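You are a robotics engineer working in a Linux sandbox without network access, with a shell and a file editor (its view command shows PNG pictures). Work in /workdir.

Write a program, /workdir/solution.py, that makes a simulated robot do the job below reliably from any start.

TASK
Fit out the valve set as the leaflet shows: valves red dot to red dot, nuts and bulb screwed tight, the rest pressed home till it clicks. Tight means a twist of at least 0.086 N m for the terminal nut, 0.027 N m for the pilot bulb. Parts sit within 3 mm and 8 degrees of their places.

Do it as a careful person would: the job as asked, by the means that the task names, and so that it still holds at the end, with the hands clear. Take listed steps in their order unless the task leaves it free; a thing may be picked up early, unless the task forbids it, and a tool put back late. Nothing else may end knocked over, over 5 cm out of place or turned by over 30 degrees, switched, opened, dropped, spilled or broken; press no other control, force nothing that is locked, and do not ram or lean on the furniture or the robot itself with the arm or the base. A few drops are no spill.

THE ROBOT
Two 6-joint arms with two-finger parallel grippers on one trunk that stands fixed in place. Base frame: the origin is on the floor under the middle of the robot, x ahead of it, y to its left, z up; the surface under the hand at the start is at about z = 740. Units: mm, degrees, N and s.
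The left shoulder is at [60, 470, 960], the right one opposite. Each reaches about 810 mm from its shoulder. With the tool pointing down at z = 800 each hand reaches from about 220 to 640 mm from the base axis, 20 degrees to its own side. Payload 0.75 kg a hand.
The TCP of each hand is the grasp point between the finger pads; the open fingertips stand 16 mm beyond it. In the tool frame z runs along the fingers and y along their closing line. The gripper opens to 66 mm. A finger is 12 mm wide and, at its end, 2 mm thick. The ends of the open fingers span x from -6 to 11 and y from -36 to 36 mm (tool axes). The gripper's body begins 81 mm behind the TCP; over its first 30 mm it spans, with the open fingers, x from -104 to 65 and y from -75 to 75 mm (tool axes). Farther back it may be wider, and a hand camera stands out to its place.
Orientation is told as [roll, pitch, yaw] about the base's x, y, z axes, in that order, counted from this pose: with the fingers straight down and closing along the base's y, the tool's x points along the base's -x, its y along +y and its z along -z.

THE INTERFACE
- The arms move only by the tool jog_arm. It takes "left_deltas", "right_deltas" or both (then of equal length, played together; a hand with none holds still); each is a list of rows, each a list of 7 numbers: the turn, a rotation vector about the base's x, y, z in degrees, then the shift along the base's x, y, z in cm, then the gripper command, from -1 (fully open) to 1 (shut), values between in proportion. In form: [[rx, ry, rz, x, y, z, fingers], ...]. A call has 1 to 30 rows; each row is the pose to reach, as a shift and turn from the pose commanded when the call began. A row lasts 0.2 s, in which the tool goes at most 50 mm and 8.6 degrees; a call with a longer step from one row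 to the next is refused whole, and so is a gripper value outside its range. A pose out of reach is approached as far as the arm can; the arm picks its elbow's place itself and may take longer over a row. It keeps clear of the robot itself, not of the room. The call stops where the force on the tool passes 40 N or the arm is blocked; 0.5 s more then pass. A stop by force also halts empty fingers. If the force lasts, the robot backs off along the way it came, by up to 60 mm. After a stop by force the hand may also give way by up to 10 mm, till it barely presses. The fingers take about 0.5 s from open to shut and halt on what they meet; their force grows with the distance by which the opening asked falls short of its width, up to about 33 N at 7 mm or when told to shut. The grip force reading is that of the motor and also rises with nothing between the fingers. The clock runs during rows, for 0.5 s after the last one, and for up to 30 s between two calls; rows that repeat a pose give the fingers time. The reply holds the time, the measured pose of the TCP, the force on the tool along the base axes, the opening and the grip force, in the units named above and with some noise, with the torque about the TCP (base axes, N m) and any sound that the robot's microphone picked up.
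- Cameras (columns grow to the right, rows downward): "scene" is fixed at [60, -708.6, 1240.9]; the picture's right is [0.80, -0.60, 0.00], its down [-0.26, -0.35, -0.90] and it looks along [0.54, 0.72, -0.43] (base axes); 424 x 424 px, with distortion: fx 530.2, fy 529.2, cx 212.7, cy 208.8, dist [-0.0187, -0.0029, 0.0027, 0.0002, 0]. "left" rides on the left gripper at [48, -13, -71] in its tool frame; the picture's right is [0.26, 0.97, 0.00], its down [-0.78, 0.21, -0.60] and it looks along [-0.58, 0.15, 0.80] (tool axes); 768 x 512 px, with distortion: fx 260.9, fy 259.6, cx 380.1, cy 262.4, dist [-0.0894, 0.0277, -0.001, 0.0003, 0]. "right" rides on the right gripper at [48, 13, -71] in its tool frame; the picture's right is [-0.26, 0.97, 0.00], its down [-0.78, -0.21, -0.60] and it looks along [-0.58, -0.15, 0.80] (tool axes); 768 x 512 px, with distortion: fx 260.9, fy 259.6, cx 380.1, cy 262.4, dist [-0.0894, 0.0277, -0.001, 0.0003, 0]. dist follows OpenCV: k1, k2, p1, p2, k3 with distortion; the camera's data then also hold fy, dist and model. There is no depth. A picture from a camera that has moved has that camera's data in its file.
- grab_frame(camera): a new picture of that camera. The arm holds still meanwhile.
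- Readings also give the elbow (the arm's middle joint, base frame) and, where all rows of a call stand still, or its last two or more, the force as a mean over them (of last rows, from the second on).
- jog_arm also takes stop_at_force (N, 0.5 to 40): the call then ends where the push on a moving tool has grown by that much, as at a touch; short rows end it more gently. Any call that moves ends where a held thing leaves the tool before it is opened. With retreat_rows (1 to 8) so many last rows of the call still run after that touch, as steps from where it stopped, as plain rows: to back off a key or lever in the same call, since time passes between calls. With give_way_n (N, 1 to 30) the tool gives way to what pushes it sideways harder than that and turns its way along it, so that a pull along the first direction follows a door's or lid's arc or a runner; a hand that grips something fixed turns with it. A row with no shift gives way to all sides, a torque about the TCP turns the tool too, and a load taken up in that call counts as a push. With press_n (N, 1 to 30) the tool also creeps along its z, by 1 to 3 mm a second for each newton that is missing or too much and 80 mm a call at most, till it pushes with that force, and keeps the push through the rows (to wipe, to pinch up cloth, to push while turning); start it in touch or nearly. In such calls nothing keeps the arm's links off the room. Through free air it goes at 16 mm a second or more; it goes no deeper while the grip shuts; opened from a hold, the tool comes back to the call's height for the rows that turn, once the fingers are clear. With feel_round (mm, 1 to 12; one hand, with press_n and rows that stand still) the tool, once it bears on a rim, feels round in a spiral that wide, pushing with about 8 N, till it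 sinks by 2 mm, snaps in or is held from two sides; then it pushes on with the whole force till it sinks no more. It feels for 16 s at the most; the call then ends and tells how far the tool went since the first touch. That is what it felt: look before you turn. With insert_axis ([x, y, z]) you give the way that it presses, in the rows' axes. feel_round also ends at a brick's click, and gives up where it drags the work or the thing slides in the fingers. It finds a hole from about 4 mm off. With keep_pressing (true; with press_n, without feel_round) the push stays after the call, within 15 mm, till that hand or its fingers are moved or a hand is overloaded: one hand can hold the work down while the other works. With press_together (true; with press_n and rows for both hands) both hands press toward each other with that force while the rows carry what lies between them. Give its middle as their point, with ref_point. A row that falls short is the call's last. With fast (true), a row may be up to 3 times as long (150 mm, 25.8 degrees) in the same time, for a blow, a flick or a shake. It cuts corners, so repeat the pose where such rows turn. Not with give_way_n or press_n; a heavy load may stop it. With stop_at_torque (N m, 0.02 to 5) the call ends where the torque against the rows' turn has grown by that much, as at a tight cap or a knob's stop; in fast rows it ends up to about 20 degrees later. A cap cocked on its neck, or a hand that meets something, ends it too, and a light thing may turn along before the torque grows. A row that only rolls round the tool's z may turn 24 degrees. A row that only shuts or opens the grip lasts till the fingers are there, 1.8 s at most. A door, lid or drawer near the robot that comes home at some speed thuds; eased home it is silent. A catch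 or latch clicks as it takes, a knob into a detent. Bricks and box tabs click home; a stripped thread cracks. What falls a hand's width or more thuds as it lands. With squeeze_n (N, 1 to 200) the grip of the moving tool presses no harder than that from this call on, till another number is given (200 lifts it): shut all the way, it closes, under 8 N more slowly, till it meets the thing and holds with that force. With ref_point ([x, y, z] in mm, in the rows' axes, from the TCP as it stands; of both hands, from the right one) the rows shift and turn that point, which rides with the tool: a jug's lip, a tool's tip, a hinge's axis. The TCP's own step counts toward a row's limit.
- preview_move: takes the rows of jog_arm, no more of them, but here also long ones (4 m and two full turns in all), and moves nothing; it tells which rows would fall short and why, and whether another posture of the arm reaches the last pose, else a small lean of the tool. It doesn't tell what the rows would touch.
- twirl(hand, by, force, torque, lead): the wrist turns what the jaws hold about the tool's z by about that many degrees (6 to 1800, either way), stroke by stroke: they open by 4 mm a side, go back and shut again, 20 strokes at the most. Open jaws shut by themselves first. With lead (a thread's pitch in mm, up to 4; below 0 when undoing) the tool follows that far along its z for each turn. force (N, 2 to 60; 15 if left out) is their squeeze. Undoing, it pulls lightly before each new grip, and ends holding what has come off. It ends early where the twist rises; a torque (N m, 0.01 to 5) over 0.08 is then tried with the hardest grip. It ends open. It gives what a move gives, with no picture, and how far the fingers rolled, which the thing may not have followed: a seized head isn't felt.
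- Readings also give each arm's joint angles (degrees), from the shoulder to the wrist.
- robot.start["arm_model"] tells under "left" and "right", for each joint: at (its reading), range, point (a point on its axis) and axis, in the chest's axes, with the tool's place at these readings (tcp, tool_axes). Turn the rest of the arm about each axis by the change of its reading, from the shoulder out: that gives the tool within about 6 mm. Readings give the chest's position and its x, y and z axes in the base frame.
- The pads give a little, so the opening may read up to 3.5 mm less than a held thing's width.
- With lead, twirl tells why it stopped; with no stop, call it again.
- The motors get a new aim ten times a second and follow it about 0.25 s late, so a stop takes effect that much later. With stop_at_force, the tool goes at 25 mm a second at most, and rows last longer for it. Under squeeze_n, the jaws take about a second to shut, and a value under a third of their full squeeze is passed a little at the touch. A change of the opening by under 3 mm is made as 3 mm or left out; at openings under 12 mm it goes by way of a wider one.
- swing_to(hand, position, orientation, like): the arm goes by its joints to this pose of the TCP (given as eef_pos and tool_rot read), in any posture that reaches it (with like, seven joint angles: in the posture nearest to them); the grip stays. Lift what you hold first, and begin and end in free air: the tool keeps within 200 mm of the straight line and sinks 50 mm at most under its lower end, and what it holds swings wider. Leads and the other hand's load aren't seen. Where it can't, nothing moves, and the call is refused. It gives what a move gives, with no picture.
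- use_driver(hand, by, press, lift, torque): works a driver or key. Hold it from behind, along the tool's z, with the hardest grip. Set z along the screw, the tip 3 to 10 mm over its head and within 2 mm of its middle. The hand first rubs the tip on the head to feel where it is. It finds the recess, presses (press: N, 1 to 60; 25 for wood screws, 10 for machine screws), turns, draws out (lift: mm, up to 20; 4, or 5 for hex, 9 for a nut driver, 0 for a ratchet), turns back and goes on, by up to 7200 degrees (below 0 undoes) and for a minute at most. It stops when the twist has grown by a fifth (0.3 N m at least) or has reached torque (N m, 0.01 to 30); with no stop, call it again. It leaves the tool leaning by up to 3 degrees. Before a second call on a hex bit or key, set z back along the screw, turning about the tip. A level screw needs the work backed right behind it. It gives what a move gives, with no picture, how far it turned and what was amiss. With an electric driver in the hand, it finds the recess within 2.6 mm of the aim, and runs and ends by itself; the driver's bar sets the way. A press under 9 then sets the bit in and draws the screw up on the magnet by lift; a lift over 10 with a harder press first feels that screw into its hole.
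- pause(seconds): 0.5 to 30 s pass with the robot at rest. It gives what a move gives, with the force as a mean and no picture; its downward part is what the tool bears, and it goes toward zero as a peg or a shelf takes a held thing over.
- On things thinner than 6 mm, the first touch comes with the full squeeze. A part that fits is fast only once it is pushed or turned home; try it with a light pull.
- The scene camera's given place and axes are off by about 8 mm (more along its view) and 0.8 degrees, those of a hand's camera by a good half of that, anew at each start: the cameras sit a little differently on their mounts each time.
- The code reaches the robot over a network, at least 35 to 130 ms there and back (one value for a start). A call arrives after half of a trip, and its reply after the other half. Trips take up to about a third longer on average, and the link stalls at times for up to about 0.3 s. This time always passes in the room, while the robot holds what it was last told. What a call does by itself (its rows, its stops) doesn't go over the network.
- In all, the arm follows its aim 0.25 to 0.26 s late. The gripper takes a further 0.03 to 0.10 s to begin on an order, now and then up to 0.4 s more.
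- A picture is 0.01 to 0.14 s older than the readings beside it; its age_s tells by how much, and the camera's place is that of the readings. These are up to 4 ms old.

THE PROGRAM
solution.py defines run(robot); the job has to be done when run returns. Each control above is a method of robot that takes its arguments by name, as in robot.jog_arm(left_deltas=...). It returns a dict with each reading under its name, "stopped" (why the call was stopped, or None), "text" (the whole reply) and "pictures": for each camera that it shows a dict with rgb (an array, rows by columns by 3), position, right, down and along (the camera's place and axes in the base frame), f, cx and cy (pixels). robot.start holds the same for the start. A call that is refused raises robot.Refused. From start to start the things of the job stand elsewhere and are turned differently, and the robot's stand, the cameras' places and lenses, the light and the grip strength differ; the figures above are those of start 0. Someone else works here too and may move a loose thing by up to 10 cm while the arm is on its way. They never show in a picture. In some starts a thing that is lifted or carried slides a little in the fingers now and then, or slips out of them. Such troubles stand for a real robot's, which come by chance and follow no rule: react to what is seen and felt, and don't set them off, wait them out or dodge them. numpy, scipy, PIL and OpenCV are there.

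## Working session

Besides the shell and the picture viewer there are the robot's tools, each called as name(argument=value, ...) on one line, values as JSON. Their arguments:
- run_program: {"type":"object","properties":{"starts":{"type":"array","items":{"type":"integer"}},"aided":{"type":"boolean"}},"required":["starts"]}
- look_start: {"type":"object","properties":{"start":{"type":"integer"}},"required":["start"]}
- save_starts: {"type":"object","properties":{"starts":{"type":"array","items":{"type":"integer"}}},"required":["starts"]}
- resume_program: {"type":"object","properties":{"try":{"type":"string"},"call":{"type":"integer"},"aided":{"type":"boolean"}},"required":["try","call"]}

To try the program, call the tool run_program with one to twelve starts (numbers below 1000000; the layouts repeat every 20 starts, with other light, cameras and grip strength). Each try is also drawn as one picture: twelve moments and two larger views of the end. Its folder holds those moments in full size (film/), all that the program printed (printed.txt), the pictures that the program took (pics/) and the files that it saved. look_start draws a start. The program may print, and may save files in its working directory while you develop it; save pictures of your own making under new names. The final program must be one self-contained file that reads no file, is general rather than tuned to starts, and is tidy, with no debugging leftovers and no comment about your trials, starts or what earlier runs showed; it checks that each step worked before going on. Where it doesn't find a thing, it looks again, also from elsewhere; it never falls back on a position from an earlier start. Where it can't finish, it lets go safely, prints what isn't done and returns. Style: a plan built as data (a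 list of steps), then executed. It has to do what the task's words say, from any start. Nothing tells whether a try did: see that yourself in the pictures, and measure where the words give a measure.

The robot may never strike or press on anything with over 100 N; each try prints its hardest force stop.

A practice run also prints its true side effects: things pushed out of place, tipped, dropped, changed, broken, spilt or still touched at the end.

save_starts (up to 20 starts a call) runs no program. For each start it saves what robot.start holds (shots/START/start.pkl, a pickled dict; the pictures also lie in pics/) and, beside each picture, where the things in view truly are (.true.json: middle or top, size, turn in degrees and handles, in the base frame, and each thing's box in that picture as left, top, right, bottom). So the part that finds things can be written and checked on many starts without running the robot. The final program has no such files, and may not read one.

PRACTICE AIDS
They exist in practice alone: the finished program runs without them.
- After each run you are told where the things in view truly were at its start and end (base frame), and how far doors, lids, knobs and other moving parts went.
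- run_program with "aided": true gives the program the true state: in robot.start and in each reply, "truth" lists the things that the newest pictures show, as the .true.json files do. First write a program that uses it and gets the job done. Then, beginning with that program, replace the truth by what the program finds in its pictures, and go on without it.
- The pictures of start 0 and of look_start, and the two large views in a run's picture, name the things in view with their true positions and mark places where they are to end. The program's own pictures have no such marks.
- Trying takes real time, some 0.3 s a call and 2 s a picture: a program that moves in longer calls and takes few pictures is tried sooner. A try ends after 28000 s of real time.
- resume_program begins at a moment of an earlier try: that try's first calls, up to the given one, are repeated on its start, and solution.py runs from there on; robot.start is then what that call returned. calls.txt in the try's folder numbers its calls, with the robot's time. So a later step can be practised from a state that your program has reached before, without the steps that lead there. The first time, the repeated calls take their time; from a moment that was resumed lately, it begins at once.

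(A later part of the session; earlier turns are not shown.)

```bash
cd /workdir; wc -l src/*; cat src/00_head.py src/10_shape.py src/20_picture.py
```

```text
   99 src/00_head.py
  209 src/10_shape.py
  215 src/20_picture.py
  161 src/30_models.py
  154 src/40_arm.py
  197 src/50_world.py
  180 src/60_planner.py
  131 src/70_hands.py
  189 src/80_fitter.py
   65 src/90_plan.py
 1600 total
import functools
import itertools
from dataclasses import dataclass, field, replace

import cv2
import numpy as np
from scipy.spatial import ConvexHull
from scipy.spatial.transform import Rotation

cv2.setNumThreads(1)

# ----------------------------------------------------------------------------------------
# Poses: 4 x 4 matrices in mm. A twist is (shift in mm, rotation vector in degrees).
# ----------------------------------------------------------------------------------------
RAD = np.pi / 180
UP = np.array([0.0, 0.0, 1.0])
TABLE = 740.0


def turn(vector):
    return cv2.Rodrigues(np.asarray(vector, float) * RAD)[0]


def turn_of(matrix):
    return Rotation.from_matrix(matrix).as_rotvec(degrees=True)


def rx(angle):
    return turn((angle, 0, 0))


def ry(angle):
    return turn((0, angle, 0))


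def rz(angle):
    return turn((0, 0, angle))


def pose(place=(0, 0, 0), axes=None):
    result = np.eye(4)
    result[:3, 3] = place
    if axes is not None:
        result[:3, :3] = axes
    return result


def inverse(a):
    return pose(-a[:3, :3].T @ a[:3, 3], a[:3, :3].T)


def carry(a, points):
    return np.asarray(points) @ a[:3, :3].T + a[:3, 3]


def twisted(a, twist):
    """The pose a, moved by a twist in its own axes."""
    return a @ pose(twist[:3], turn(twist[3:]))


def twist_between(a, b):
    step = inverse(a) @ b
    return np.r_[step[:3, 3], turn_of(step[:3, :3])]


def skew(v):
    return np.array([[0, -v[2], v[1]], [v[2], 0, -v[0]], [-v[1], v[0], 0]])


def adjoint(a):
    """Takes a twist in the frame a to the same motion told in a's parent frame."""
    axes = a[:3, :3]
    return np.block([[axes, skew(a[:3, 3]) @ axes * RAD], [np.zeros((3, 3)), axes]])


def shifted(a, shift):
    return pose(shift) @ a


def norm(v):
    return float(np.linalg.norm(v))


def unit(v):
    return v / np.maximum(np.linalg.norm(v, axis=-1, keepdims=True), 1e-9)


def wrap(angle, period=360.0):
    return (angle + period / 2) % period - period / 2


def heading(v):
    return np.arctan2(v[1], v[0]) / RAD


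def angle_between(a, b):
    return np.arccos(np.clip(unit(a) @ unit(b), -1, 1)) / RAD


# ----------------------------------------------------------------------------------------
# Solid models: convex blocks and cones, with points along the edges that a camera can see
# ----------------------------------------------------------------------------------------
FACES = 14


class Shape:
    def __init__(self):
        self.blocks, self.cones, self.edges, self.flanks, self.solids = [], [], [], [], []

    def _solid(self, middle, radius, colour):
        self.solids.append(np.r_[middle, radius, colour])
        return len(self.solids) - 1

    def _edge(self, points, tangents, owner, normals=0.0):
        """An edge that is given the normals of its two faces shows only where it is the outline."""
        count = len(points)
        self.edges.append(np.c_[points, np.broadcast_to(tangents, (count, 3)), np.full(count, owner),
                                np.arange(count), np.broadcast_to(normals, (count, 6))])

    def line(self, a, b, owner, gap=2.0, trim=0.0):
        a, b = np.asarray(a, float), np.asarray(b, float)
        length = norm(b - a)
        count = max(1, int((length - 2 * trim) / gap + 0.37))
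        along = trim + (np.arange(count) + 0.5) / count * (length - 2 * trim)
        self._edge(a + np.outer(along, unit(b - a)), (b - a) / length * gap, owner)

    def hull(self, corners, colour):
        corners = np.asarray(corners, float)
        planes = ConvexHull(corners).equations
        planes = planes[np.sort(np.unique(planes.round(4) + 0.0, axis=0, return_index=True)[1])][:FACES]
        middle = (corners.min(0) + corners.max(0)) / 2
        owner = self._solid(middle, np.linalg.norm(corners - middle, axis=1).max(), colour)
        self.blocks.append((owner, np.r_[planes, np.repeat(planes[:1], FACES - len(planes), 0)]))
        return owner

    def box(self, x, y, z, colour, rounded=0.0, gap=2.0, frame=None, foot=True):
        """A box between the given limits; its upright edges may be rounded."""
        frame = np.eye(4) if frame is None else frame
        ring = [(x[0], y[0]), (x[1], y[0]), (x[1], y[1]), (x[0], y[1])]
        owner = self.hull(carry(frame, [(*c, h) for c in ring for h in z]), colour)
        for a, b in zip(ring, ring[1:] + ring[:1]):
            for h in (z if foot else z[1:]):
                self.line(*carry(frame, [(*a, h), (*b, h)]), owner, gap, rounded + 0.3)
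            if not rounded and z[1] - z[0] > 2.5:
                self.line(*carry(frame, [(*a, z[0]), (*a, z[1])]), owner, gap, 0.3)
        return self

    def lathe(self, frame, profile, colour, rims=None, gap=1.6, outline=True):
        """A body turned about the frame's z from (radius, height) pairs; rims lists its sharp edges."""
        frame = pose((*frame, 0)) if len(frame) == 2 else frame
        axis, owners = frame[:3, 2], []
        for (r0, z0), (r1, z1) in zip(profile, profile[1:]):
            if z1 - z0 > 1e-6:
                foot = frame[:3, 3] + axis * z0
                owner = self._solid(foot + axis * (z1 - z0) / 2, np.hypot(max(r0, r1), (z1 - z0) / 2), colour)
                self.cones.append(np.r_[owner, foot, axis, z1 - z0, r0, r1])
                length = np.hypot(z1 - z0, r1 - r0)
                count = int(length / gap + 0.37) if outline and z1 - z0 > 0.9 else 0
                self.flanks += [(len(self.cones) - 1, (k + 0.5) / count, side, gap / length, k)
                                for k in range(count) for side in (-1, 1)]
            owners.append(len(self.solids) - 1 if z1 - z0 > 1e-6 else None)
        slopes = np.diff([(0, profile[0][1]), *profile, (0, profile[-1][1])], axis=0)
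        for k, (radius, height) in enumerate(profile):
            owner = next(o for o in (owners[k - 1] if k else None, *owners[k:k + 1]) if o is not None)
            count = max(8, int(2 * np.pi * radius / gap + 0.37))
            a = (np.arange(count) + 0.5) * 2 * np.pi / count
            points = np.c_[radius * np.cos(a), radius * np.sin(a), np.full(count, height)]
            tangents = np.c_[-np.sin(a), np.cos(a), 0 * a] * 2 * np.pi * radius / count
            normals = np.hstack([np.c_[dz * np.cos(a), dz * np.sin(a), 0 * a - dr] @ frame[:3, :3].T
                                 for dr, dz in slopes[k:k + 2]])
            if rims is None or k in rims:
                self._edge(carry(frame, points), tangents @ frame[:3, :3].T, owner)
            elif outline:
                self._edge(carry(frame, points), tangents @ frame[:3, :3].T, owner, normals)
        return self

    def disc(self, frame, radius, height, colour):
        return self.lathe(frame, [(radius, height - 0.3), (radius, height + 0.05)], colour, [1], outline=False)

    def done(self):
        self.solids = np.array(self.solids)
        self.block_ids = np.array([b[0] for b in self.blocks], int)
        self.blocks = np.array([b[1] for b in self.blocks]).reshape(-1, FACES, 4)
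        self.cones = np.array(self.cones).reshape(-1, 10)
        self.edges = np.concatenate(self.edges + [np.zeros((0, 14))])
        self.flanks = np.array(self.flanks).reshape(-1, 5)
        return self

    @staticmethod
    def joined(placed, edges=True):
        """One shape out of (shape, pose) pairs; starts tells where each one's solids begin."""
        whole, solids, cones = Shape(), 0, 0
        whole.block_ids, whole.starts = [], []
        for shape, at in placed:
            axes = at[:3, :3].T
            normals = shape.blocks[..., :3] @ axes
            whole.solids.append(np.c_[carry(at, shape.solids[:, :3]), shape.solids[:, 3:]])
            whole.blocks.append(np.concatenate([normals, (shape.blocks[..., 3] - normals @ at[:3, 3])[..., None]], 2))
            whole.block_ids.append(shape.block_ids + solids)
            whole.cones.append(np.c_[shape.cones[:, 0] + solids, carry(at, shape.cones[:, 1:4]),
                                     shape.cones[:, 4:7] @ axes, shape.cones[:, 7:]])
            rows = shape.edges if edges else shape.edges[:0]
            whole.edges.append(np.c_[carry(at, rows[:, :3]), rows[:, 3:6] @ axes, rows[:, 6] + solids, rows[:, 7],
                                     rows[:, 8:11] @ axes, rows[:, 11:] @ axes])
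            whole.flanks.append(shape.flanks + [cones, 0, 0, 0, 0])
            whole.starts.append(solids)
            solids, cones = solids + len(shape.solids), cones + len(shape.cones)
        for name in ('solids', 'blocks', 'block_ids', 'cones', 'edges', 'flanks'):
            setattr(whole, name, np.concatenate(getattr(whole, name)))
        return whole

    def distance(self, points, limit=25.0):
        """About how far the nearest of the points lies outside the shape, up to limit."""
        middle, radius = self.solids[:, :3], self.solids[:, 3] + limit
        near = ((middle + radius[:, None] > points.min(0)) & (middle - radius[:, None] < points.max(0))).all(1)
        result = limit
        planes = self.blocks[near[self.block_ids]]
        if len(planes):
            result = min(result, (planes[..., :3] @ points.T + planes[..., 3:]).max(1).min())
        cones = self.cones[near[self.cones[:, 0].astype(int)]]
        if len(cones):
            foot, axis, (height, r0, r1) = cones[:, 1:4], cones[:, 4:7], cones[:, 7:].T
            rise = points @ axis.T - (foot * axis).sum(1)
            square = (points ** 2).sum(1)[:, None] - 2 * points @ foot.T + (foot ** 2).sum(1) - rise ** 2
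            out = np.sqrt(np.maximum(square, 0)) - r0 - (r1 - r0) * np.clip(rise / height, 0, 1)
            over = np.maximum(-rise, rise - height)
            result = min(result, np.where((out > 0) & (over > 0), np.hypot(out, over), np.maximum(out, over)).min())
        return float(result)

    def contour(self, eye):
        """Rows of (point, tangent, solid, count along the edge): sharp edges and outlines seen from eye."""
        cone, (_, part, side, step, count) = self.cones[self.flanks[:, 0].astype(int)], self.flanks.T
        foot, axis, height, r0, r1 = cone[:, 1:4], cone[:, 4:7], cone[:, 7], cone[:, 8], cone[:, 9]
        rise = ((eye - foot) * axis).sum(1)
        across = eye - foot - rise[:, None] * axis
        cos = (r0 + (r1 - r0) / height * rise) / np.maximum(np.linalg.norm(across, axis=1), 1e-6)
        out = unit(across)
        out = out * cos[:, None] + np.cross(axis, out) * (side * np.sqrt(np.clip(1 - cos ** 2, 0, 1)))[:, None]
        slope = axis * height[:, None] + out * (r1 - r0)[:, None]
        tangent = slope * (step * (abs(cos) < 1))[:, None]
        edges, toward = self.edges[:, :8].copy(), eye - self.edges[:, :3]
        edges[(self.edges[:, 8:11] * toward).sum(1) * (self.edges[:, 11:] * toward).sum(1) > 0, 3:6] = 0
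        return np.r_[edges, np.c_[foot + out * r0[:, None] + slope * part[:, None], tangent, cone[:, 0], count]]


class Sight:
    """Shapes placed in a camera's frame, for casting rays from the camera."""

    def __init__(self, placed):
        whole = Shape.joined(placed, edges=False)
        self.first = whole.starts + [len(whole.solids)]
        self.solids, self.cones = whole.solids.astype('f4'), whole.cones[:, 1:]
        self.blocks = (whole.blocks * [1, 1, 1, -1]).astype('f4')
        self.rows = np.zeros(len(self.solids), int)
        self.rows[whole.block_ids] = np.arange(len(self.blocks))
        self.rows[whole.cones[:, 0].astype(int)] = -1 - np.arange(len(self.cones))

    def _hit_blocks(self, rays, planes):
        rate = np.einsum('nkj,nj->nk', planes[..., :3], rays)
        reach = planes[..., 3] / np.where(abs(rate) < 1e-7, 1e-7, rate)
        entry = np.where(rate <= -1e-7, reach, -1e6)
        face = entry.argmax(1)
        pick = np.arange(len(rays))
        near, far = entry[pick, face], np.where(rate > -1e-7, reach, 1e6).min(1)
        return np.where((near < far) & (near > 0), near, np.inf), planes[pick, face, :3]

    def _hit_cones(self, rays, cones):
        foot, axis, height, r0, r1 = cones[:, :3], cones[:, 3:6], cones[:, 6], cones[:, 7], cones[:, 8]
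        rate, base, k = (rays * axis).sum(1), (foot * axis).sum(1), (r1 - r0) / height
        rate = np.where(abs(rate) < 1e-7, 1e-7, rate)
        a = 1 - (1 + k * k) * rate ** 2
        a = np.where(abs(a) < 1e-9, 1e-9, a)
        b = -(rays * foot).sum(1) + rate * base - (r0 - k * base) * k * rate
        c = (foot * foot).sum(1) - base ** 2 - (r0 - k * base) ** 2
        square = b * b - a * c
        root = np.sqrt(np.maximum(square, 0))
        t = np.array([(-b - root) / a, (-b + root) / a, base / rate, (base + height) / rate])
        z = t[:2] * rate - base
        good = np.r_[(square > 0) & (z >= 0) & (z <= height), a * t[2:] ** 2 + 2 * b * t[2:] + c <= 0]
        t = np.where(good & (t > 0), t, np.inf)
        face, near = t.argmin(0), t.min(0)
        out = rays * np.minimum(near, 1e4)[:, None] - foot
        out = unit(unit(out - (out * axis).sum(1)[:, None] * axis) - k[:, None] * axis)
        return near, np.where((face < 2)[:, None], out, axis * (2 * face - 5)[:, None])

    def cast(self, rays):
        """For each unit ray: the distance to the first solid, its number (or -1) and its normal there."""
        rays = rays.astype('f4')
        middle, radius = self.solids[:, :3], self.solids[:, 3]
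        clear = (middle ** 2).sum(1) - radius ** 2
        ray, solid = np.nonzero(rays @ middle.T > np.where(clear > 0, np.sqrt(abs(clear)), -1e6).astype('f4'))
        row = self.rows[solid]
        block = row >= 0
        reach, normal = np.empty(len(ray)), np.empty((len(ray), 3))
        reach[block], normal[block] = self._hit_blocks(rays[ray[block]], self.blocks[row[block]])
        reach[~block], normal[~block] = self._hit_cones(rays[ray[~block]], self.cones[-1 - row[~block]])
        order = np.nonzero(np.isfinite(reach))[0]
        order = order[np.argsort(-reach[order])]
        distance, which, facing = np.full(len(rays), np.inf), np.full(len(rays), -1), np.zeros((len(rays), 3))
        distance[ray[order]], which[ray[order]], facing[ray[order]] = reach[order], solid[order], normal[order]
        return distance, which, facing

    def colours(self, which, facing, up):
        """The colours to be expected, lit from above; a bench of middle tone lies behind all."""
        lit = self.solids[which, 4:7] * (0.62 + 0.38 * np.clip(facing @ up, -0.4, 1))[:, None]
        return np.where((which >= 0)[:, None], lit, BENCH[:3])


# ----------------------------------------------------------------------------------------
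# Pictures, and fitting a shape's pose to the edges in a picture
# ----------------------------------------------------------------------------------------
class Picture:
    def __init__(self, data):
        self.rgb = np.ascontiguousarray(data['rgb'])
        self.image = cv2.GaussianBlur(self.rgb.astype('f4'), (0, 0), 0.6)
        self.focus = np.array([data['f'], data.get('fy', data['f'])], float)
        self.centre = np.array([data['cx'], data['cy']], float)
        self.lens = np.array(data.get('dist', np.zeros(5)), float)
        self.size = np.array(self.rgb.shape[1::-1])
        u, _, v = np.linalg.svd(np.array([data['right'], data['down'], data['along']], float).T)
        self.told = pose(data['position'], u @ v)
        self._maps = None

    def project(self, points):
        depth = np.maximum(points[..., 2], 1e-3)
        x, y = np.clip(points[..., 0] / depth, -9, 9), np.clip(points[..., 1] / depth, -9, 9)
        k1, k2, p1, p2, k3 = self.lens
        r = x * x + y * y
        near = np.minimum(r, 5)
        scale = 1 + near * (k1 + near * (k2 + near * k3))
        bent = np.stack([x * scale + 2 * p1 * x * y + p2 * (r + 2 * x * x),
                         y * scale + 2 * p2 * x * y + p1 * (r + 2 * y * y)], -1)
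        return bent * self.focus + self.centre

    def rays(self, pixels):
        matrix = np.array([[self.focus[0], 0, self.centre[0]], [0, self.focus[1], self.centre[1]], [0, 0, 1]])
        flat = cv2.undistortPointsIter(np.array(pixels, float).reshape(-1, 1, 2), matrix, self.lens,
                                       None, None, (cv2.TERM_CRITERIA_COUNT, 12, 0))[:, 0]
        return unit(np.c_[flat, np.ones(len(flat))])

    def shows(self, pixels, margin=4):
        return ((pixels > margin) & (pixels < self.size - 1 - margin)).all(-1)

    def sample(self, pixels):
        pixels = pixels.astype('f4')
        return cv2.remap(self.image, pixels[..., 0], pixels[..., 1], cv2.INTER_LINEAR,
                         borderMode=cv2.BORDER_REPLICATE)

    def edge_maps(self):
        """At half size, for 8 directions: how clear an edge across that direction is, spread out a little."""
        if self._maps is None:
            small = cv2.resize(self.image, None, fx=0.5, fy=0.5, interpolation=cv2.INTER_AREA)
            small = np.log(small + 25)
            gx, gy = (cv2.Sobel(small, cv2.CV_32F, *d, scale=0.25) for d in ((1, 0), (0, 1)))
            xx, yy, xy = (cv2.transform(g, np.ones((1, 3), 'f4')) for g in (gx * gx, gy * gy, gx * gy))
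            power = xx + yy + 1e-9
            strength = power / (power + 0.05)
            maps = []
            for a in np.arange(8) * np.pi / 8:
                c, s = float(np.cos(a)), float(np.sin(a))
                fitting = np.square(np.square((xx * (c * c) + yy * (s * s) + xy * (2 * c * s)) / power))
                clear = cv2.GaussianBlur(cv2.dilate(strength * fitting, np.ones((2, 2), 'u1')), (0, 0), 0.9)
                maps.append(clear - cv2.blur(clear, (15, 15)) * 0.8)
            self._maps = np.array(maps)
        return self._maps


class Outline:
    """The edge points of a shape that the camera should see, with the colours expected on both sides."""

    def __init__(self, picture, shape, at, others, up, spacing=4.0, margin=4):
        self.picture, self.at = picture, at
        rows = shape.contour(inverse(at)[:3, 3])
        points, tangents = carry(at, rows[:, :3]), rows[:, 3:6] @ at[:3, :3].T
        pixels = picture.project(points)
        along = (picture.project(points + 0.05 * tangents) - pixels) * 20
        step = np.linalg.norm(along, axis=1)
        steep = np.linalg.norm(np.cross(unit(tangents), unit(points)), axis=1) > 0.2
        stride = np.clip(np.round(spacing / np.maximum(step, 1e-3)), 1, 9)
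        index = np.nonzero((points[:, 2] > 10) & picture.shows(pixels, margin) & steep
                           & (rows[:, 7] % stride == stride // 2))[0]
        points, tangents, count = points[index], tangents[index], len(index)
        distance = np.linalg.norm(points, axis=1)
        aside = unit(np.cross(points, tangents)) * (1.3 * distance / picture.focus[0])[:, None]
        sight = Sight([(shape, at)] + others)
        reach, which, facing = sight.cast(unit(np.r_[points - aside, points + aside]))
        colours = sight.colours(which, facing, up).reshape(2, count, 3)
        steady = np.where(which >= 0, sight.solids[which, 7], BENCH[3]).reshape(2, count).min(0)
        reach, which, facing = reach.reshape(2, count), which.reshape(2, count), facing.reshape(2, count, 3)
        own = (which >= 0) & (which < sight.first[1])
        slack = 1.0 + 0.03 * distance
        touching = own & (abs(reach - distance) < np.where(which == rows[index, 6], 3 * slack, slack))
        covered = ~own & (reach < distance - slack)
        crease = (facing[0] * facing[1]).sum(1) < 0.85
        jump = abs(np.minimum(reach[0], 1e4) - np.minimum(reach[1], 1e4)) > 3 * slack
        differ = abs(colours[0] - colours[1]).max(1) > 12
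        keep = touching.any(0) & ~covered.any(0) & (crease | jump | differ)
        self.index = index[keep]
        self.points, self.pixels, self.owner = rows[self.index, :3], pixels[self.index], rows[self.index, 6]
        normal = unit(along[self.index][:, ::-1] * [-1, 1])
        toward = picture.project(points[keep] + aside[keep]) - self.pixels
        self.normal = normal * np.sign((normal * toward).sum(1))[:, None]
        self.colours = colours[:, keep]
        change = (self.colours[1] - self.colours[0]) / (self.colours.mean((0, 2))[:, None] + 25)
        self.change = unit(change)
        contrast = np.linalg.norm(change, axis=1)
        self.sure = np.clip((contrast - 0.25) / 0.35, 0, 1) * steady[keep]
        self.weight = np.clip(0.35 + contrast, 0, 1)
        self.count = len(self.index)

    def motion(self):
        """How each point's pixel moves with a twist of the shape: count x 2 x 6."""
        points = carry(self.at, self.points)
        moves = [np.broadcast_to(axis, points.shape) for axis in self.at[:3, :3].T]
        moves += [np.cross(axis, points - self.at[:3, 3]) * RAD for axis in self.at[:3, :3].T]
        moved = self.picture.project(points + 0.01 * np.array(moves))
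        return ((moved - self.pixels) * 100).transpose(1, 2, 0)

    def edges(self, span):
        """Along each normal, within span pixels: the places of the edges found and their clearness."""
        offsets = np.arange(-span - 2, span + 3)
        line = self.pixels[:, None] + offsets[None, :, None] * self.normal[:, None]
        side = (self.normal[:, ::-1] * [-1, 1])[:, None]
        profile = (self.picture.sample(line + 0.8 * side) + self.picture.sample(line - 0.8 * side)) / 2
        change = profile[:, 2:] - profile[:, :-2]
        size = np.linalg.norm(change, axis=2)
        agreeing = np.maximum(np.einsum('nkj,nj->nk', change, self.change), 0)
        value = self.sure[:, None] * agreeing + (1 - self.sure[:, None]) * size
        before, here, after = value[:, :-2], value[:, 1:-1], value[:, 2:]
        peak = (here > before) & (here >= after)
        place = offsets[2:-2] + 0.5 * (before - after) / np.minimum(before - 2 * here + after, -1e-6) * peak
        relative = here / (profile[:, 2:-2].mean(2) + 25)
        return place, peak * relative ** 2 / (relative ** 2 + 0.16 ** 2) * np.minimum(1, 0.7 + 0.6 * relative)


@dataclass
class Fit:
    at: np.ndarray
    information: np.ndarray
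    support: float
    count: int
    score: float
    outline: Outline = None
    found: np.ndarray = None
    trust: np.ndarray = None


def search(picture, shape, at, spread, others, up, tries=500, keep=3, seed=0):
    """Coarse search round a pose; the columns of spread are twists of one standard deviation."""
    outline = Outline(picture, shape, at, others, up, spacing=6.0)
    if outline.count < 12:
        return [at]
    random = np.random.default_rng(seed)
    use = np.sort(random.permutation(outline.count)[:260])
    maps = picture.edge_maps()
    motion = (outline.motion()[use] @ spread / 2).astype('f4')
    start = (outline.pixels[use] / 2 + 0.75).astype('f4')
    plane = np.round(np.arctan2(*outline.normal[use].T[::-1]) / np.pi * 8).astype(int) % 8
    weight = (outline.weight[use] / outline.weight[use].sum()).astype('f4')
    height, width = maps.shape[1:]

    def merit(steps):
        steps = steps.astype('f4')
        x = np.clip(start[:, 0] + steps @ motion[:, 0].T, 0, width - 1).astype(int)
        y = np.clip(start[:, 1] + steps @ motion[:, 1].T, 0, height - 1).astype(int)
        return maps.ravel()[(plane * height + y) * width + x] @ weight - 0.004 * (steps ** 2).sum(1)

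    rates, basis = np.linalg.eigh(np.einsum('nij,nik->jk', motion, motion) / len(use))
    rates = np.sqrt(np.maximum(rates, 1e-9))
    steps = random.normal(size=(2 * tries, len(rates))) * np.where(np.arange(len(rates)) >= len(rates) - 2, 1.3, 0.6)
    steps = np.r_[steps @ basis.T, np.zeros((1, len(rates)))]
    values = merit(steps)
    for pixels, parents in ((1.8, 24), (1.3, 16), (0.9, 12), (0.6, 8)):
        best, order = [], np.argsort(-values)[:tries // 2]
        spots = steps[order] @ basis * rates
        free = np.ones(len(order), bool)
        while free.any() and len(best) < parents:
            k = free.argmax()
            best.append(order[k])
            free &= np.linalg.norm(spots - spots[k], axis=1) > 1.6
        brood = random.normal(size=(len(best), tries // 2 // len(best), len(rates))) * np.minimum(pixels / rates, 0.7)
        brood[:, 0] = 0
        steps = steps[best][:, None] + brood @ basis.T
        values = merit(steps.reshape(-1, len(rates)))
        winners = values.reshape(len(best), -1).argmax(1)
        steps, values = steps[np.arange(len(best)), winners], values.reshape(len(best), -1).max(1)
    order = np.argsort(-values)[:keep]
    return [twisted(at, spread @ steps[k]) for k in order if values[k] > 0.8 * values.max() or k == order[0]]


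def refine(picture, shape, at, prior, spread, others, up, rounds=((6, 2.5), (3, 1.0))):
    """Pulls a pose onto the edges; it is held toward prior by spread, and moves only within spread."""
    fit = Fit(at, np.zeros((6, 6)), 0.0, 0, 0.0)
    for span, width in rounds:
        outline = Outline(picture, shape, at, others, up)
        if outline.count < 8:
            return Fit(at, np.zeros((6, 6)), 0.0, outline.count, 0.0)
        place, clear = outline.edges(span)
        full = np.einsum('ni,nij->nj', outline.normal, outline.motion())
        slope = full @ spread
        before = np.linalg.lstsq(spread, twist_between(prior, at), rcond=None)[0]
        step, rows = np.zeros(spread.shape[1]), np.arange(outline.count)
        share = min(1.0, (40 / outline.count) ** 0.6)
        for sigma in np.geomspace(width, 0.8, 6):
            likely = clear * np.exp(-0.5 * ((place - (slope @ step)[:, None]) / sigma) ** 2)
            best = likely.argmax(1)
            found, value = place[rows, best], likely[rows, best]
            trust = outline.weight * value * value / (likely.sum(1) + 0.08)
            weight = trust * share / (0.5 * sigma) ** 2
            step = np.linalg.solve((slope.T * weight) @ slope + np.eye(len(step)), (slope.T * weight) @ found - before)
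        at = twisted(at, spread @ step)
        support = float(value @ outline.weight / outline.weight.sum())
        score = float((value - 0.2) @ outline.weight) * share - 0.25 * float((before + step) @ (before + step))
        fit = Fit(at, (full.T * weight) @ full, support, outline.count, score, outline, found, trust)
    return fit


def locate(picture, shape, prior, spread, others, up, tries=500, seed=0):
    starts = search(picture, shape, prior, spread, others, up, tries, seed=seed)
    fits = [refine(picture, shape, at, prior, spread, others, up, ((6, 2.5),)) for at in starts]
    return refine(picture, shape, max(fits, key=lambda f: f.score).at, prior, spread, others, up, ((3, 1.2),))
```

```bash
cd /workdir; cat src/30_models.py src/40_arm.py
```

```text
# ----------------------------------------------------------------------------------------
# The things of the job. Each one's frame lies in the middle of its underside, z up.
# A colour is red, green, blue and how far it can be relied on.
# ----------------------------------------------------------------------------------------
BENCH, BEECH, WALNUT = (155, 120, 92, 0.5), (198, 148, 98, 1), (75, 40, 28, 0.6)
MAROON, BLACK, CHARCOAL, HOLE = (78, 46, 43, 0.6), (38, 37, 39, 0.8), (28, 27, 30, 1), (12, 12, 12, 1)
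NICKEL, BRASS, COPPER, MIRROR = (185, 180, 175, 0.8), (200, 150, 55, 0.7), (175, 80, 42, 0.8), (130, 110, 90, 0)
CHINA, IVORY, OPAL, BAKELITE = (205, 195, 185, 1), (205, 190, 165, 1), (220, 208, 200, 1), (50, 42, 38, 0.8)
RED, ORANGE, BLUE = (215, 60, 55, 1), (215, 100, 50, 1), (70, 90, 170, 0.8)
GREEN, YELLOW, CRIMSON = (50, 115, 65, 1), (185, 155, 55, 1), (150, 45, 45, 1)

PANEL = 52.3
VALVE_PINS = ((-8, 0), (8, 0), (0, 11), (0, -7))


def around(middle, half):
    return middle - half, middle + half


def case_shape():
    shape, sockets = Shape(), PANEL + 13
    shape.box((-154, 154), (-99, 99), (0, 12), WALNUT, gap=12, rounded=3)
    shape.hull(list(itertools.product((-147, 147), (-92, 92), (12, PANEL - 3))), WALNUT)
    shape.box((-145.1, 145.1), (-90.4, 90.4), (PANEL - 3, PANEL), MAROON, gap=6, rounded=3, foot=False)
    for place in itertools.product((-140, 140), (-84.4, 84.4)):
        shape.disc(place, 2.6, PANEL + 0.5, NICKEL)
    for x in (-108, -36, 36, 108):
        shape.box(around(x, 19.1), (37.8, 79.9), (PANEL, sockets), BLACK, rounded=3, gap=3)
        for dx, dy in VALVE_PINS:
            shape.disc((x + dx, 60.3 + dy), 4.03, sockets, NICKEL)
        shape.disc((x, 42.5), 2.9, sockets, RED)
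    for x in (-120, -74, -28, 78):
        shape.box(around(x, 8.15), around(2, 17.15), (PANEL, sockets), BLACK, rounded=2, gap=3)
        for y in around(2, 9):
            shape.disc((x, y), 4.03, sockets, NICKEL)
    for x in around(26, 16.5):
        shape.box(around(x, 3), around(2, 6.56), (PANEL, PANEL + 3.7), BRASS)
        for y in around(2, 7.93):
            shape.box(around(x, 3), around(y, 1.37), (PANEL, PANEL + 10), BRASS)
    shape.lathe((124, 2), [(11.1, PANEL), (11.1, PANEL + 2.6)], CHINA)
    shape.lathe((124, 2), [(8.45, PANEL + 2.6), (8.45, PANEL + 12.7)], BRASS)
    for place, top in (((-115, -58), 21.5), ((-57, -58), 21.5), ((-4, -60), 13.75), ((34, -60), 13.75)):
        shape.lathe(place, [(8.05, PANEL), (8.05, PANEL + 1.9)], NICKEL, [1])
        shape.lathe(place, [(2.9, PANEL + 1.9), (2.9, PANEL + top - 2), (2.06, PANEL + top)], BRASS, [0, 2])
    for place in ((80, -60), (126, -60)):
        shape.lathe(place, [(8, PANEL), (8, PANEL + 11.6)], BRASS)
        shape.lathe(place, [(2.48, PANEL + 11.6), (2.48, PANEL + 21.8), (1.6, PANEL + 22.8)], BRASS, [2])
    return shape.done()


def board_shape():
    shape = Shape().box((-59.7, 59.9), (-121.9, 126.8), (0, 8), BEECH, gap=4)
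    shape.lathe((34, -19), [(11.05, 8), (11.05, 17.4)], BEECH, [1])
    for side in (-1, 1):
        shape.box(around(32.1 + side * 7.5, 4.45), around(31, 23), (8, 21.3), BEECH, gap=4)
        shape.box(around(-25.9, 20), around(30.9 + side * 7.75, 1.95), (8, 10.6), BEECH, gap=4, foot=False)
        for y in around(-19, 9):
            shape.box(around(-26 + side * 14, 4.75), around(y, 2.9), (8, 15.6), BEECH, gap=4, foot=False)
    return shape.done()


def rack_shape():
    shape = Shape().box((-63.1, 57.1), (-125.1, 125.1), (0, 8), BEECH, gap=6)
    for x in ((-63.1, -38.9), (-27.2, 14), (35.7, 57.1)):
        shape.box(x, (-125.1, 125.1), (8, 18.8), BEECH, gap=4, foot=False)
    return shape.done()


def resistor_shape():
    shape, frame = Shape(), pose((0, 0, 6), ry(90))
    shape.lathe(frame, [(6.08, -13.9), (6.08, 13.9)], ORANGE, [])
    for ends in ((-21.1, -13.9), (13.9, 21.1)):
        shape.lathe(frame, [(5.95, z) for z in ends], NICKEL)
    return shape.done()


def bulb_shape():
    dome = [(8 * np.cos(a * RAD), 25.5 + 6 * np.sin(a * RAD)) for a in (0, 22, 45, 68, 85)]
    shape = Shape().lathe((0, 0), [(3.9, 0), (5.1, 1.3), (5.1, 12.5)], BRASS, [])
    return shape.lathe((0, 0), [(4.9, 12.5), (8, 16.1)] + dome, OPAL, []).done()


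def strap_shape():
    shape, across = Shape(), (-6.05, 6.05)
    shape.box((-10.2, 10.2), across, (7.7, 9.1), COPPER, foot=False)
    for side in (-1, 1):
        shape.lathe((23 * side, 0), [(8.05, 0.8), (8.05, 1.6)], COPPER, [1], outline=False)
        shape.disc((23 * side, 0), 2.78, 1.6, (90, 65, 45, 0.3))
        shape.box(around(15.2 * side, 5), across, (0.8, 1.6), COPPER, foot=False)
        slope = ((10.2, 1.6), (8.7, 0.8), (10.2, 9.1), (8.7, 7.7))
        riser = shape.hull([(side * x, y, z) for x, z in slope for y in across], COPPER)
        for y in across:
            shape.line((10.2 * side, y, 1.6), (10.2 * side, y, 9.1), riser)
    return shape.done()


def nut_shape():
    return Shape().lathe((0, 0), [(9.35, 0), (9.35, 11.25)], BRASS).disc((0, 0), 2.68, 11.25, HOLE).done()


def knob_shape():
    return Shape().lathe((0, 0), [(10.4, 0), (10.4, 13.85), (8.05, 17.2)], IVORY).done()


def wheel_shape():
    profile = [(24.25, 0), (24.25, 0.5), (14, 4.5), (14.1, 4.5), (14.15, 16.1), (12.45, 19.5)]
    return Shape().lathe((0, 0), profile, BLACK, [1, 5]).done()


def condenser_shape():
    shape = Shape().box((-8, 8), (-17, 17), (12.8, 44.9), IVORY, rounded=2)
    shape.box((-8.1, 8.1), (-17.1, 17.1), (33.3, 36.45), BLACK, rounded=2)
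    for y in (-9, 9):
        shape.lathe((0, y), [(2, 0), (2, 12.8)], NICKEL, [0])
    return shape.done()


def coil_shape(colour):
    shape, frame = Shape(), pose((0, 0, 52), ry(90))
    shape.lathe(frame, [(25, -6.9), (25, 6.9)], colour)
    shape.lathe(frame, [(13.2, -7), (13.2, 7)], BAKELITE, outline=False)
    shape.box((-7, 7), (-15.6, 15.6), (12.2, 29.1), BAKELITE)
    for y in (-9, 9):
        shape.lathe((0, y), [(2, 0), (2, 12.2)], NICKEL, [0])
    return shape.done()


def valve_shape(colour):
    shape = Shape().lathe((0, 0), [(14.5, 12), (14.5, 36.5)], MIRROR)
    shape.lathe((0, 0), [(14.4, 36.5), (14.85, 43.6), (18.85, 56.15), (20.05, 69.2), (15.35, 79.4), (10.8, 83.4)],
                colour, [])
    shape.lathe((0, 0), [(2, 83.4), (1, 87)], colour, [], outline=False)
    shape.disc(pose((0, -10.47, 83.5), rx(23.5)), 2.77, 0.3, RED).disc(pose((0, -14.5, 23.1), rx(90)), 2.74, 0.1, RED)
    for place in VALVE_PINS:
        shape.lathe(place, [(1.8, 0), (1.8, 12)], NICKEL, [0])
    return shape.done()


def finger_corners(side, width):
    """In the tool's frame: the corners of a finger's inner face, and those of its back."""
    inner = [(x, side * (width / 2 + 0.1 * (16.2 - z)), z)
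             for x, z in ((7.93, 16.45), (-1.98, 16.55), (-29.44, -59), (18.64, -59), (18.64, -38))]
    back = [(x, side * (width / 2 + y), z)
            for x, y, z in ((7.93, 1.8, 16.45), (-1.98, 1.8, 16.55), (-29.44, 25, -59), (19.72, 25, -59),
                            (19.72, 28.7, -44))]
    return np.array(inner), np.array(back)


def jaws_shape(width):
    shape = Shape()
    for side in (-1, 1):
        inner, back = finger_corners(side, width)
        finger = shape.hull(np.r_[inner, back], CHARCOAL)
        for a, b, part, gap, trim in ((inner[1], inner[2], 0.85, 1, 1.5), (back[0], back[4], 0.85, 1, 1.5),
                                      (inner[0], inner[1], 1, 1, 1), (inner[0], inner[4], 0.8, 2, 1)):
            shape.line(a, a + part * (b - a), finger, gap, trim)
        shape.lathe(pose((16.26, side * width / 2, -49.04), rx(-90 * side)), [(10.49, 7.5), (10.49, 26.19)],
                    CHARCOAL, [1], gap=0.7, outline=False)
        shape.hull([(x, side * (width / 2 + y), z) for x in (-17, 21) for y in (8, 26) for z in (-59, -75)], CHARCOAL)
    return shape.done()
# ----------------------------------------------------------------------------------------
# The arms, as their readings tell them
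# ----------------------------------------------------------------------------------------
DOWN = np.diag([-1.0, 1.0, -1.0])
UPPER_ARM, FOREARM, HAND = np.array([59.55, 0, 300]), 300.0, 199.75
JOINT_RANGE = np.array([[-165, -100, 10, -165, -100, -160], [165, 69.5, 172, 165, 120, 162]])
STIFFNESS = np.array([75, 260, 260, 75, 80, 11]) * RAD       # N m for a degree between aim and joint


class Trouble(Exception):
    """A step did not go as it should."""


class Arm:
    def __init__(self, robot, side):
        self.robot, self.side = robot, side
        self.sign = 1 if side == 'left' else -1
        self.shoulder = np.array([60.0, 470.0 * self.sign, 960.0])
        self.senses = np.array([-1, 1, 1, -1, 1, -1]) if side == 'left' else np.ones(6)
        self.read(robot.start)
        self.told_mount = inverse(self.told) @ Picture(robot.start['pictures'][side]).told
        self.mount = self.told_mount
        self.aim = self.joints
        self.fingers, self.held, self.sounds = 1 - self.width / 33, None, ''

    def chain(self, q):
        """The tool's pose at these joint angles, with each joint's axis and a point on it."""
        upper = rz(q[0]) @ ry(q[1])
        fore = upper @ ry(q[2])
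        rolled = fore @ rz(q[3])
        axes = rolled @ ry(q[4]) @ rz(q[5])
        elbow = self.shoulder + upper @ UPPER_ARM
        wrist = elbow + fore[:, 2] * FOREARM
        return (pose(wrist + axes[:, 2] * HAND, axes),
                np.array([UP, upper[:, 1], upper[:, 1], fore[:, 2], rolled[:, 1], axes[:, 2]]),
                np.array([self.shoulder, self.shoulder, elbow, wrist, wrist, wrist]))

    def forward(self, q):
        return self.chain(q)[0]

    def jacobian(self, q, point):
        """The shift of a point on the tool and the tool's turn (base axes) for a degree of each joint."""
        _, axes, pivots = self.chain(q)
        return np.c_[np.cross(axes, point - pivots) * RAD, axes].T

    def stretch(self, tool):
        return norm(tool[:3, 3] - HAND * tool[:3, 2] - self.shoulder)

    def solve(self, tool, near):
        """The joint angles for a pose, elbow up, with the wrist posture that is nearer to near."""
        wrist = tool[:3, 3] - HAND * tool[:3, 2] - self.shoulder
        upper, length = norm(UPPER_ARM), norm(wrist)
        crank = np.arctan2(UPPER_ARM[0], UPPER_ARM[2]) / RAD
        lift, bend = np.arccos(np.clip([(upper ** 2 + length ** 2 - FOREARM ** 2) / (2 * upper * length),
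                                        (length ** 2 - upper ** 2 - FOREARM ** 2) / (2 * upper * FOREARM)], -1, 1)) / RAD
        q = np.array([heading(wrist), angle_between(wrist, UP) - lift - crank, bend + crank, 0, 0, 0])
        rest = (rz(q[0]) @ ry(q[1] + q[2])).T @ tool[:3, :3]
        q[3:] = heading(rest[:, 2]), angle_between(rest[:, 2], UP), heading((-rest[2, 0], rest[2, 1]))
        both = wrap(np.array([q, q * [1, 1, 1, 1, -1, 1] + [0, 0, 0, 180, 0, 180]]))
        return both[abs(both - near).sum(1).argmin()]

    def read(self, reply):
        get = lambda name: np.array(reply[f'{self.side}_{name}'], float)
        self.joints = get('joint angles')[[0, 1, 3, 4, 5, 6]] * self.senses
        self.width, self.force = float(get('grip_width')), get('ft_force')
        self.torque = get('wrist_torque')
        self.settle_reading(pose(get('eef_pos'),
                                 Rotation.from_euler('xyz', get('tool_rot'), degrees=True).as_matrix() @ DOWN))

    def settle_reading(self, told):
        """Brings the rounded joint angles into line with the told pose."""
        own = self.forward(self.joints)
        slope = self.jacobian(self.joints, own[:3, 3])
        miss = np.r_[told[:3, 3] - own[:3, 3], turn_of(told[:3, :3] @ own[:3, :3].T)]
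        self.joints = self.joints + np.linalg.solve(slope.T @ slope + 0.5 * np.eye(6), slope.T @ miss)
        self.told = self.forward(self.joints)

    def take(self, reply, aim):
        """Takes in the reply to a move toward aim; returns why the arm stopped, if it did."""
        self.read(reply)
        self.aim = self.joints - self.lag(self.joints, 0) if reply['stopped'] else aim
        self.sounds += ' '.join(line for line in reply['text'].lower().splitlines() if line.startswith('heard'))
        if self.held and self.width < 0.55 * self.held.kind.width:
            raise Trouble(f'the {self.held.name} has left the fingers')
        return reply['stopped']

    def send(self, aims, **options):
        """Plays one row for each set of joint aims; returns why the arm stopped, if it did."""
        for first in range(0, len(aims), 30):
            start, rows = self.forward(self.aim), []
            for aim in aims[first:first + 30]:
                tool = self.forward(aim)
                rows.append([*turn_of(tool[:3, :3] @ start[:3, :3].T).tolist(),
                             *((tool - start)[:3, 3] / 10).tolist(), float(self.fingers)])
            stopped = self.take(self.robot.jog_arm(**{self.side + '_deltas': rows}, **options), aim)
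            if stopped:
                return stopped

    def swing(self, q):
        """Goes by the joints; this also makes the aim known exactly."""
        aim = q - self.lag(q, np.sign(q - self.joints) * (abs(q - self.joints) > 2))
        tool = self.forward(aim)
        return self.take(self.robot.swing_to(
            hand=self.side, position=tool[:3, 3].tolist(), like=np.insert(aim * self.senses, 2, 0).tolist(),
            orientation=Rotation.from_matrix(tool[:3, :3] @ DOWN).as_euler('xyz', degrees=True).tolist()), aim)

    def lag(self, q, way):
        """Where the joints come to rest, counted from their aim, after moving that way (-1, 0 or 1)."""
        tool = self.forward(q)
        lever = norm((carry(tool, (0, 0, -100)) - self.shoulder)[:2]) / 500
        sag = np.array([0, 1.22 * lever, 0.57, 0, 0.03, 0])
        return sag - way * np.array([0.27, 0.32 + 0.45 * lever, 0.33, 0.08, 0.08, 0.22])

    def trace(self, path, push=0.0, **options):
        """Moves the joints themselves along a path, aiming beyond it by what they will trail; may push down."""
        ends = [self.lag(self.joints, way) for way in (1, -1)]
        way = np.clip((ends[1] + ends[0] - 2 * (self.joints - self.aim)) / (ends[1] - ends[0]), -1, 1)
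        before, aims = self.joints, []
        for q in path:
            share = np.clip((q - before) / 0.15, -1, 1)
            way = way + abs(share) * (np.sign(share) - way)
            before = np.where(abs(share) == 1, q, before)
            aims.append(q - self.lag(q, way) + self.yielding(q, (0, 0, 0), push))
        return self.send(self.spaced(aims) + aims[-1:] * 2, **options)

    def spaced(self, aims):
        """The same way in steps that are short enough for a row."""
        result, last = [], self.aim
        for aim in aims:
            step = twist_between(self.forward(last), self.forward(aim))
            count = int(max(norm(step[:3]) / 40, norm(step[3:]) / 7.5)) + 1
            result += [last + (aim - last) * (k + 1) / count for k in range(count)]
            last = aim
        return result

    def yielding(self, q, point, push):
        """How far beyond q the joints are to aim for that point of the tool to push down with this force."""
        return -push * self.jacobian(q, carry(self.forward(q), point))[2] / RAD / 1000 / STIFFNESS

    def bear_down(self, q, point, push):
        aim = q - self.lag(q, np.array([0, 1, 0, 0, 0, 0])) + self.yielding(q, point, push)
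        return self.send(self.spaced([(self.aim + aim) / 2, aim, aim]))

    def relax(self):
        """Aims the joints at where they are, so that the hand stays put when it lets go."""
        aim = self.joints - self.lag(self.joints, 0)
        return self.send(self.spaced([(self.aim + aim) / 2, aim]))

    def clicked(self):
        return 'snap' in self.sounds or 'click' in self.sounds

    def open(self, width, **options):
        self.fingers = float(np.clip(1 - width / 33, -1, 1))
        return self.send([self.aim], **options)
```

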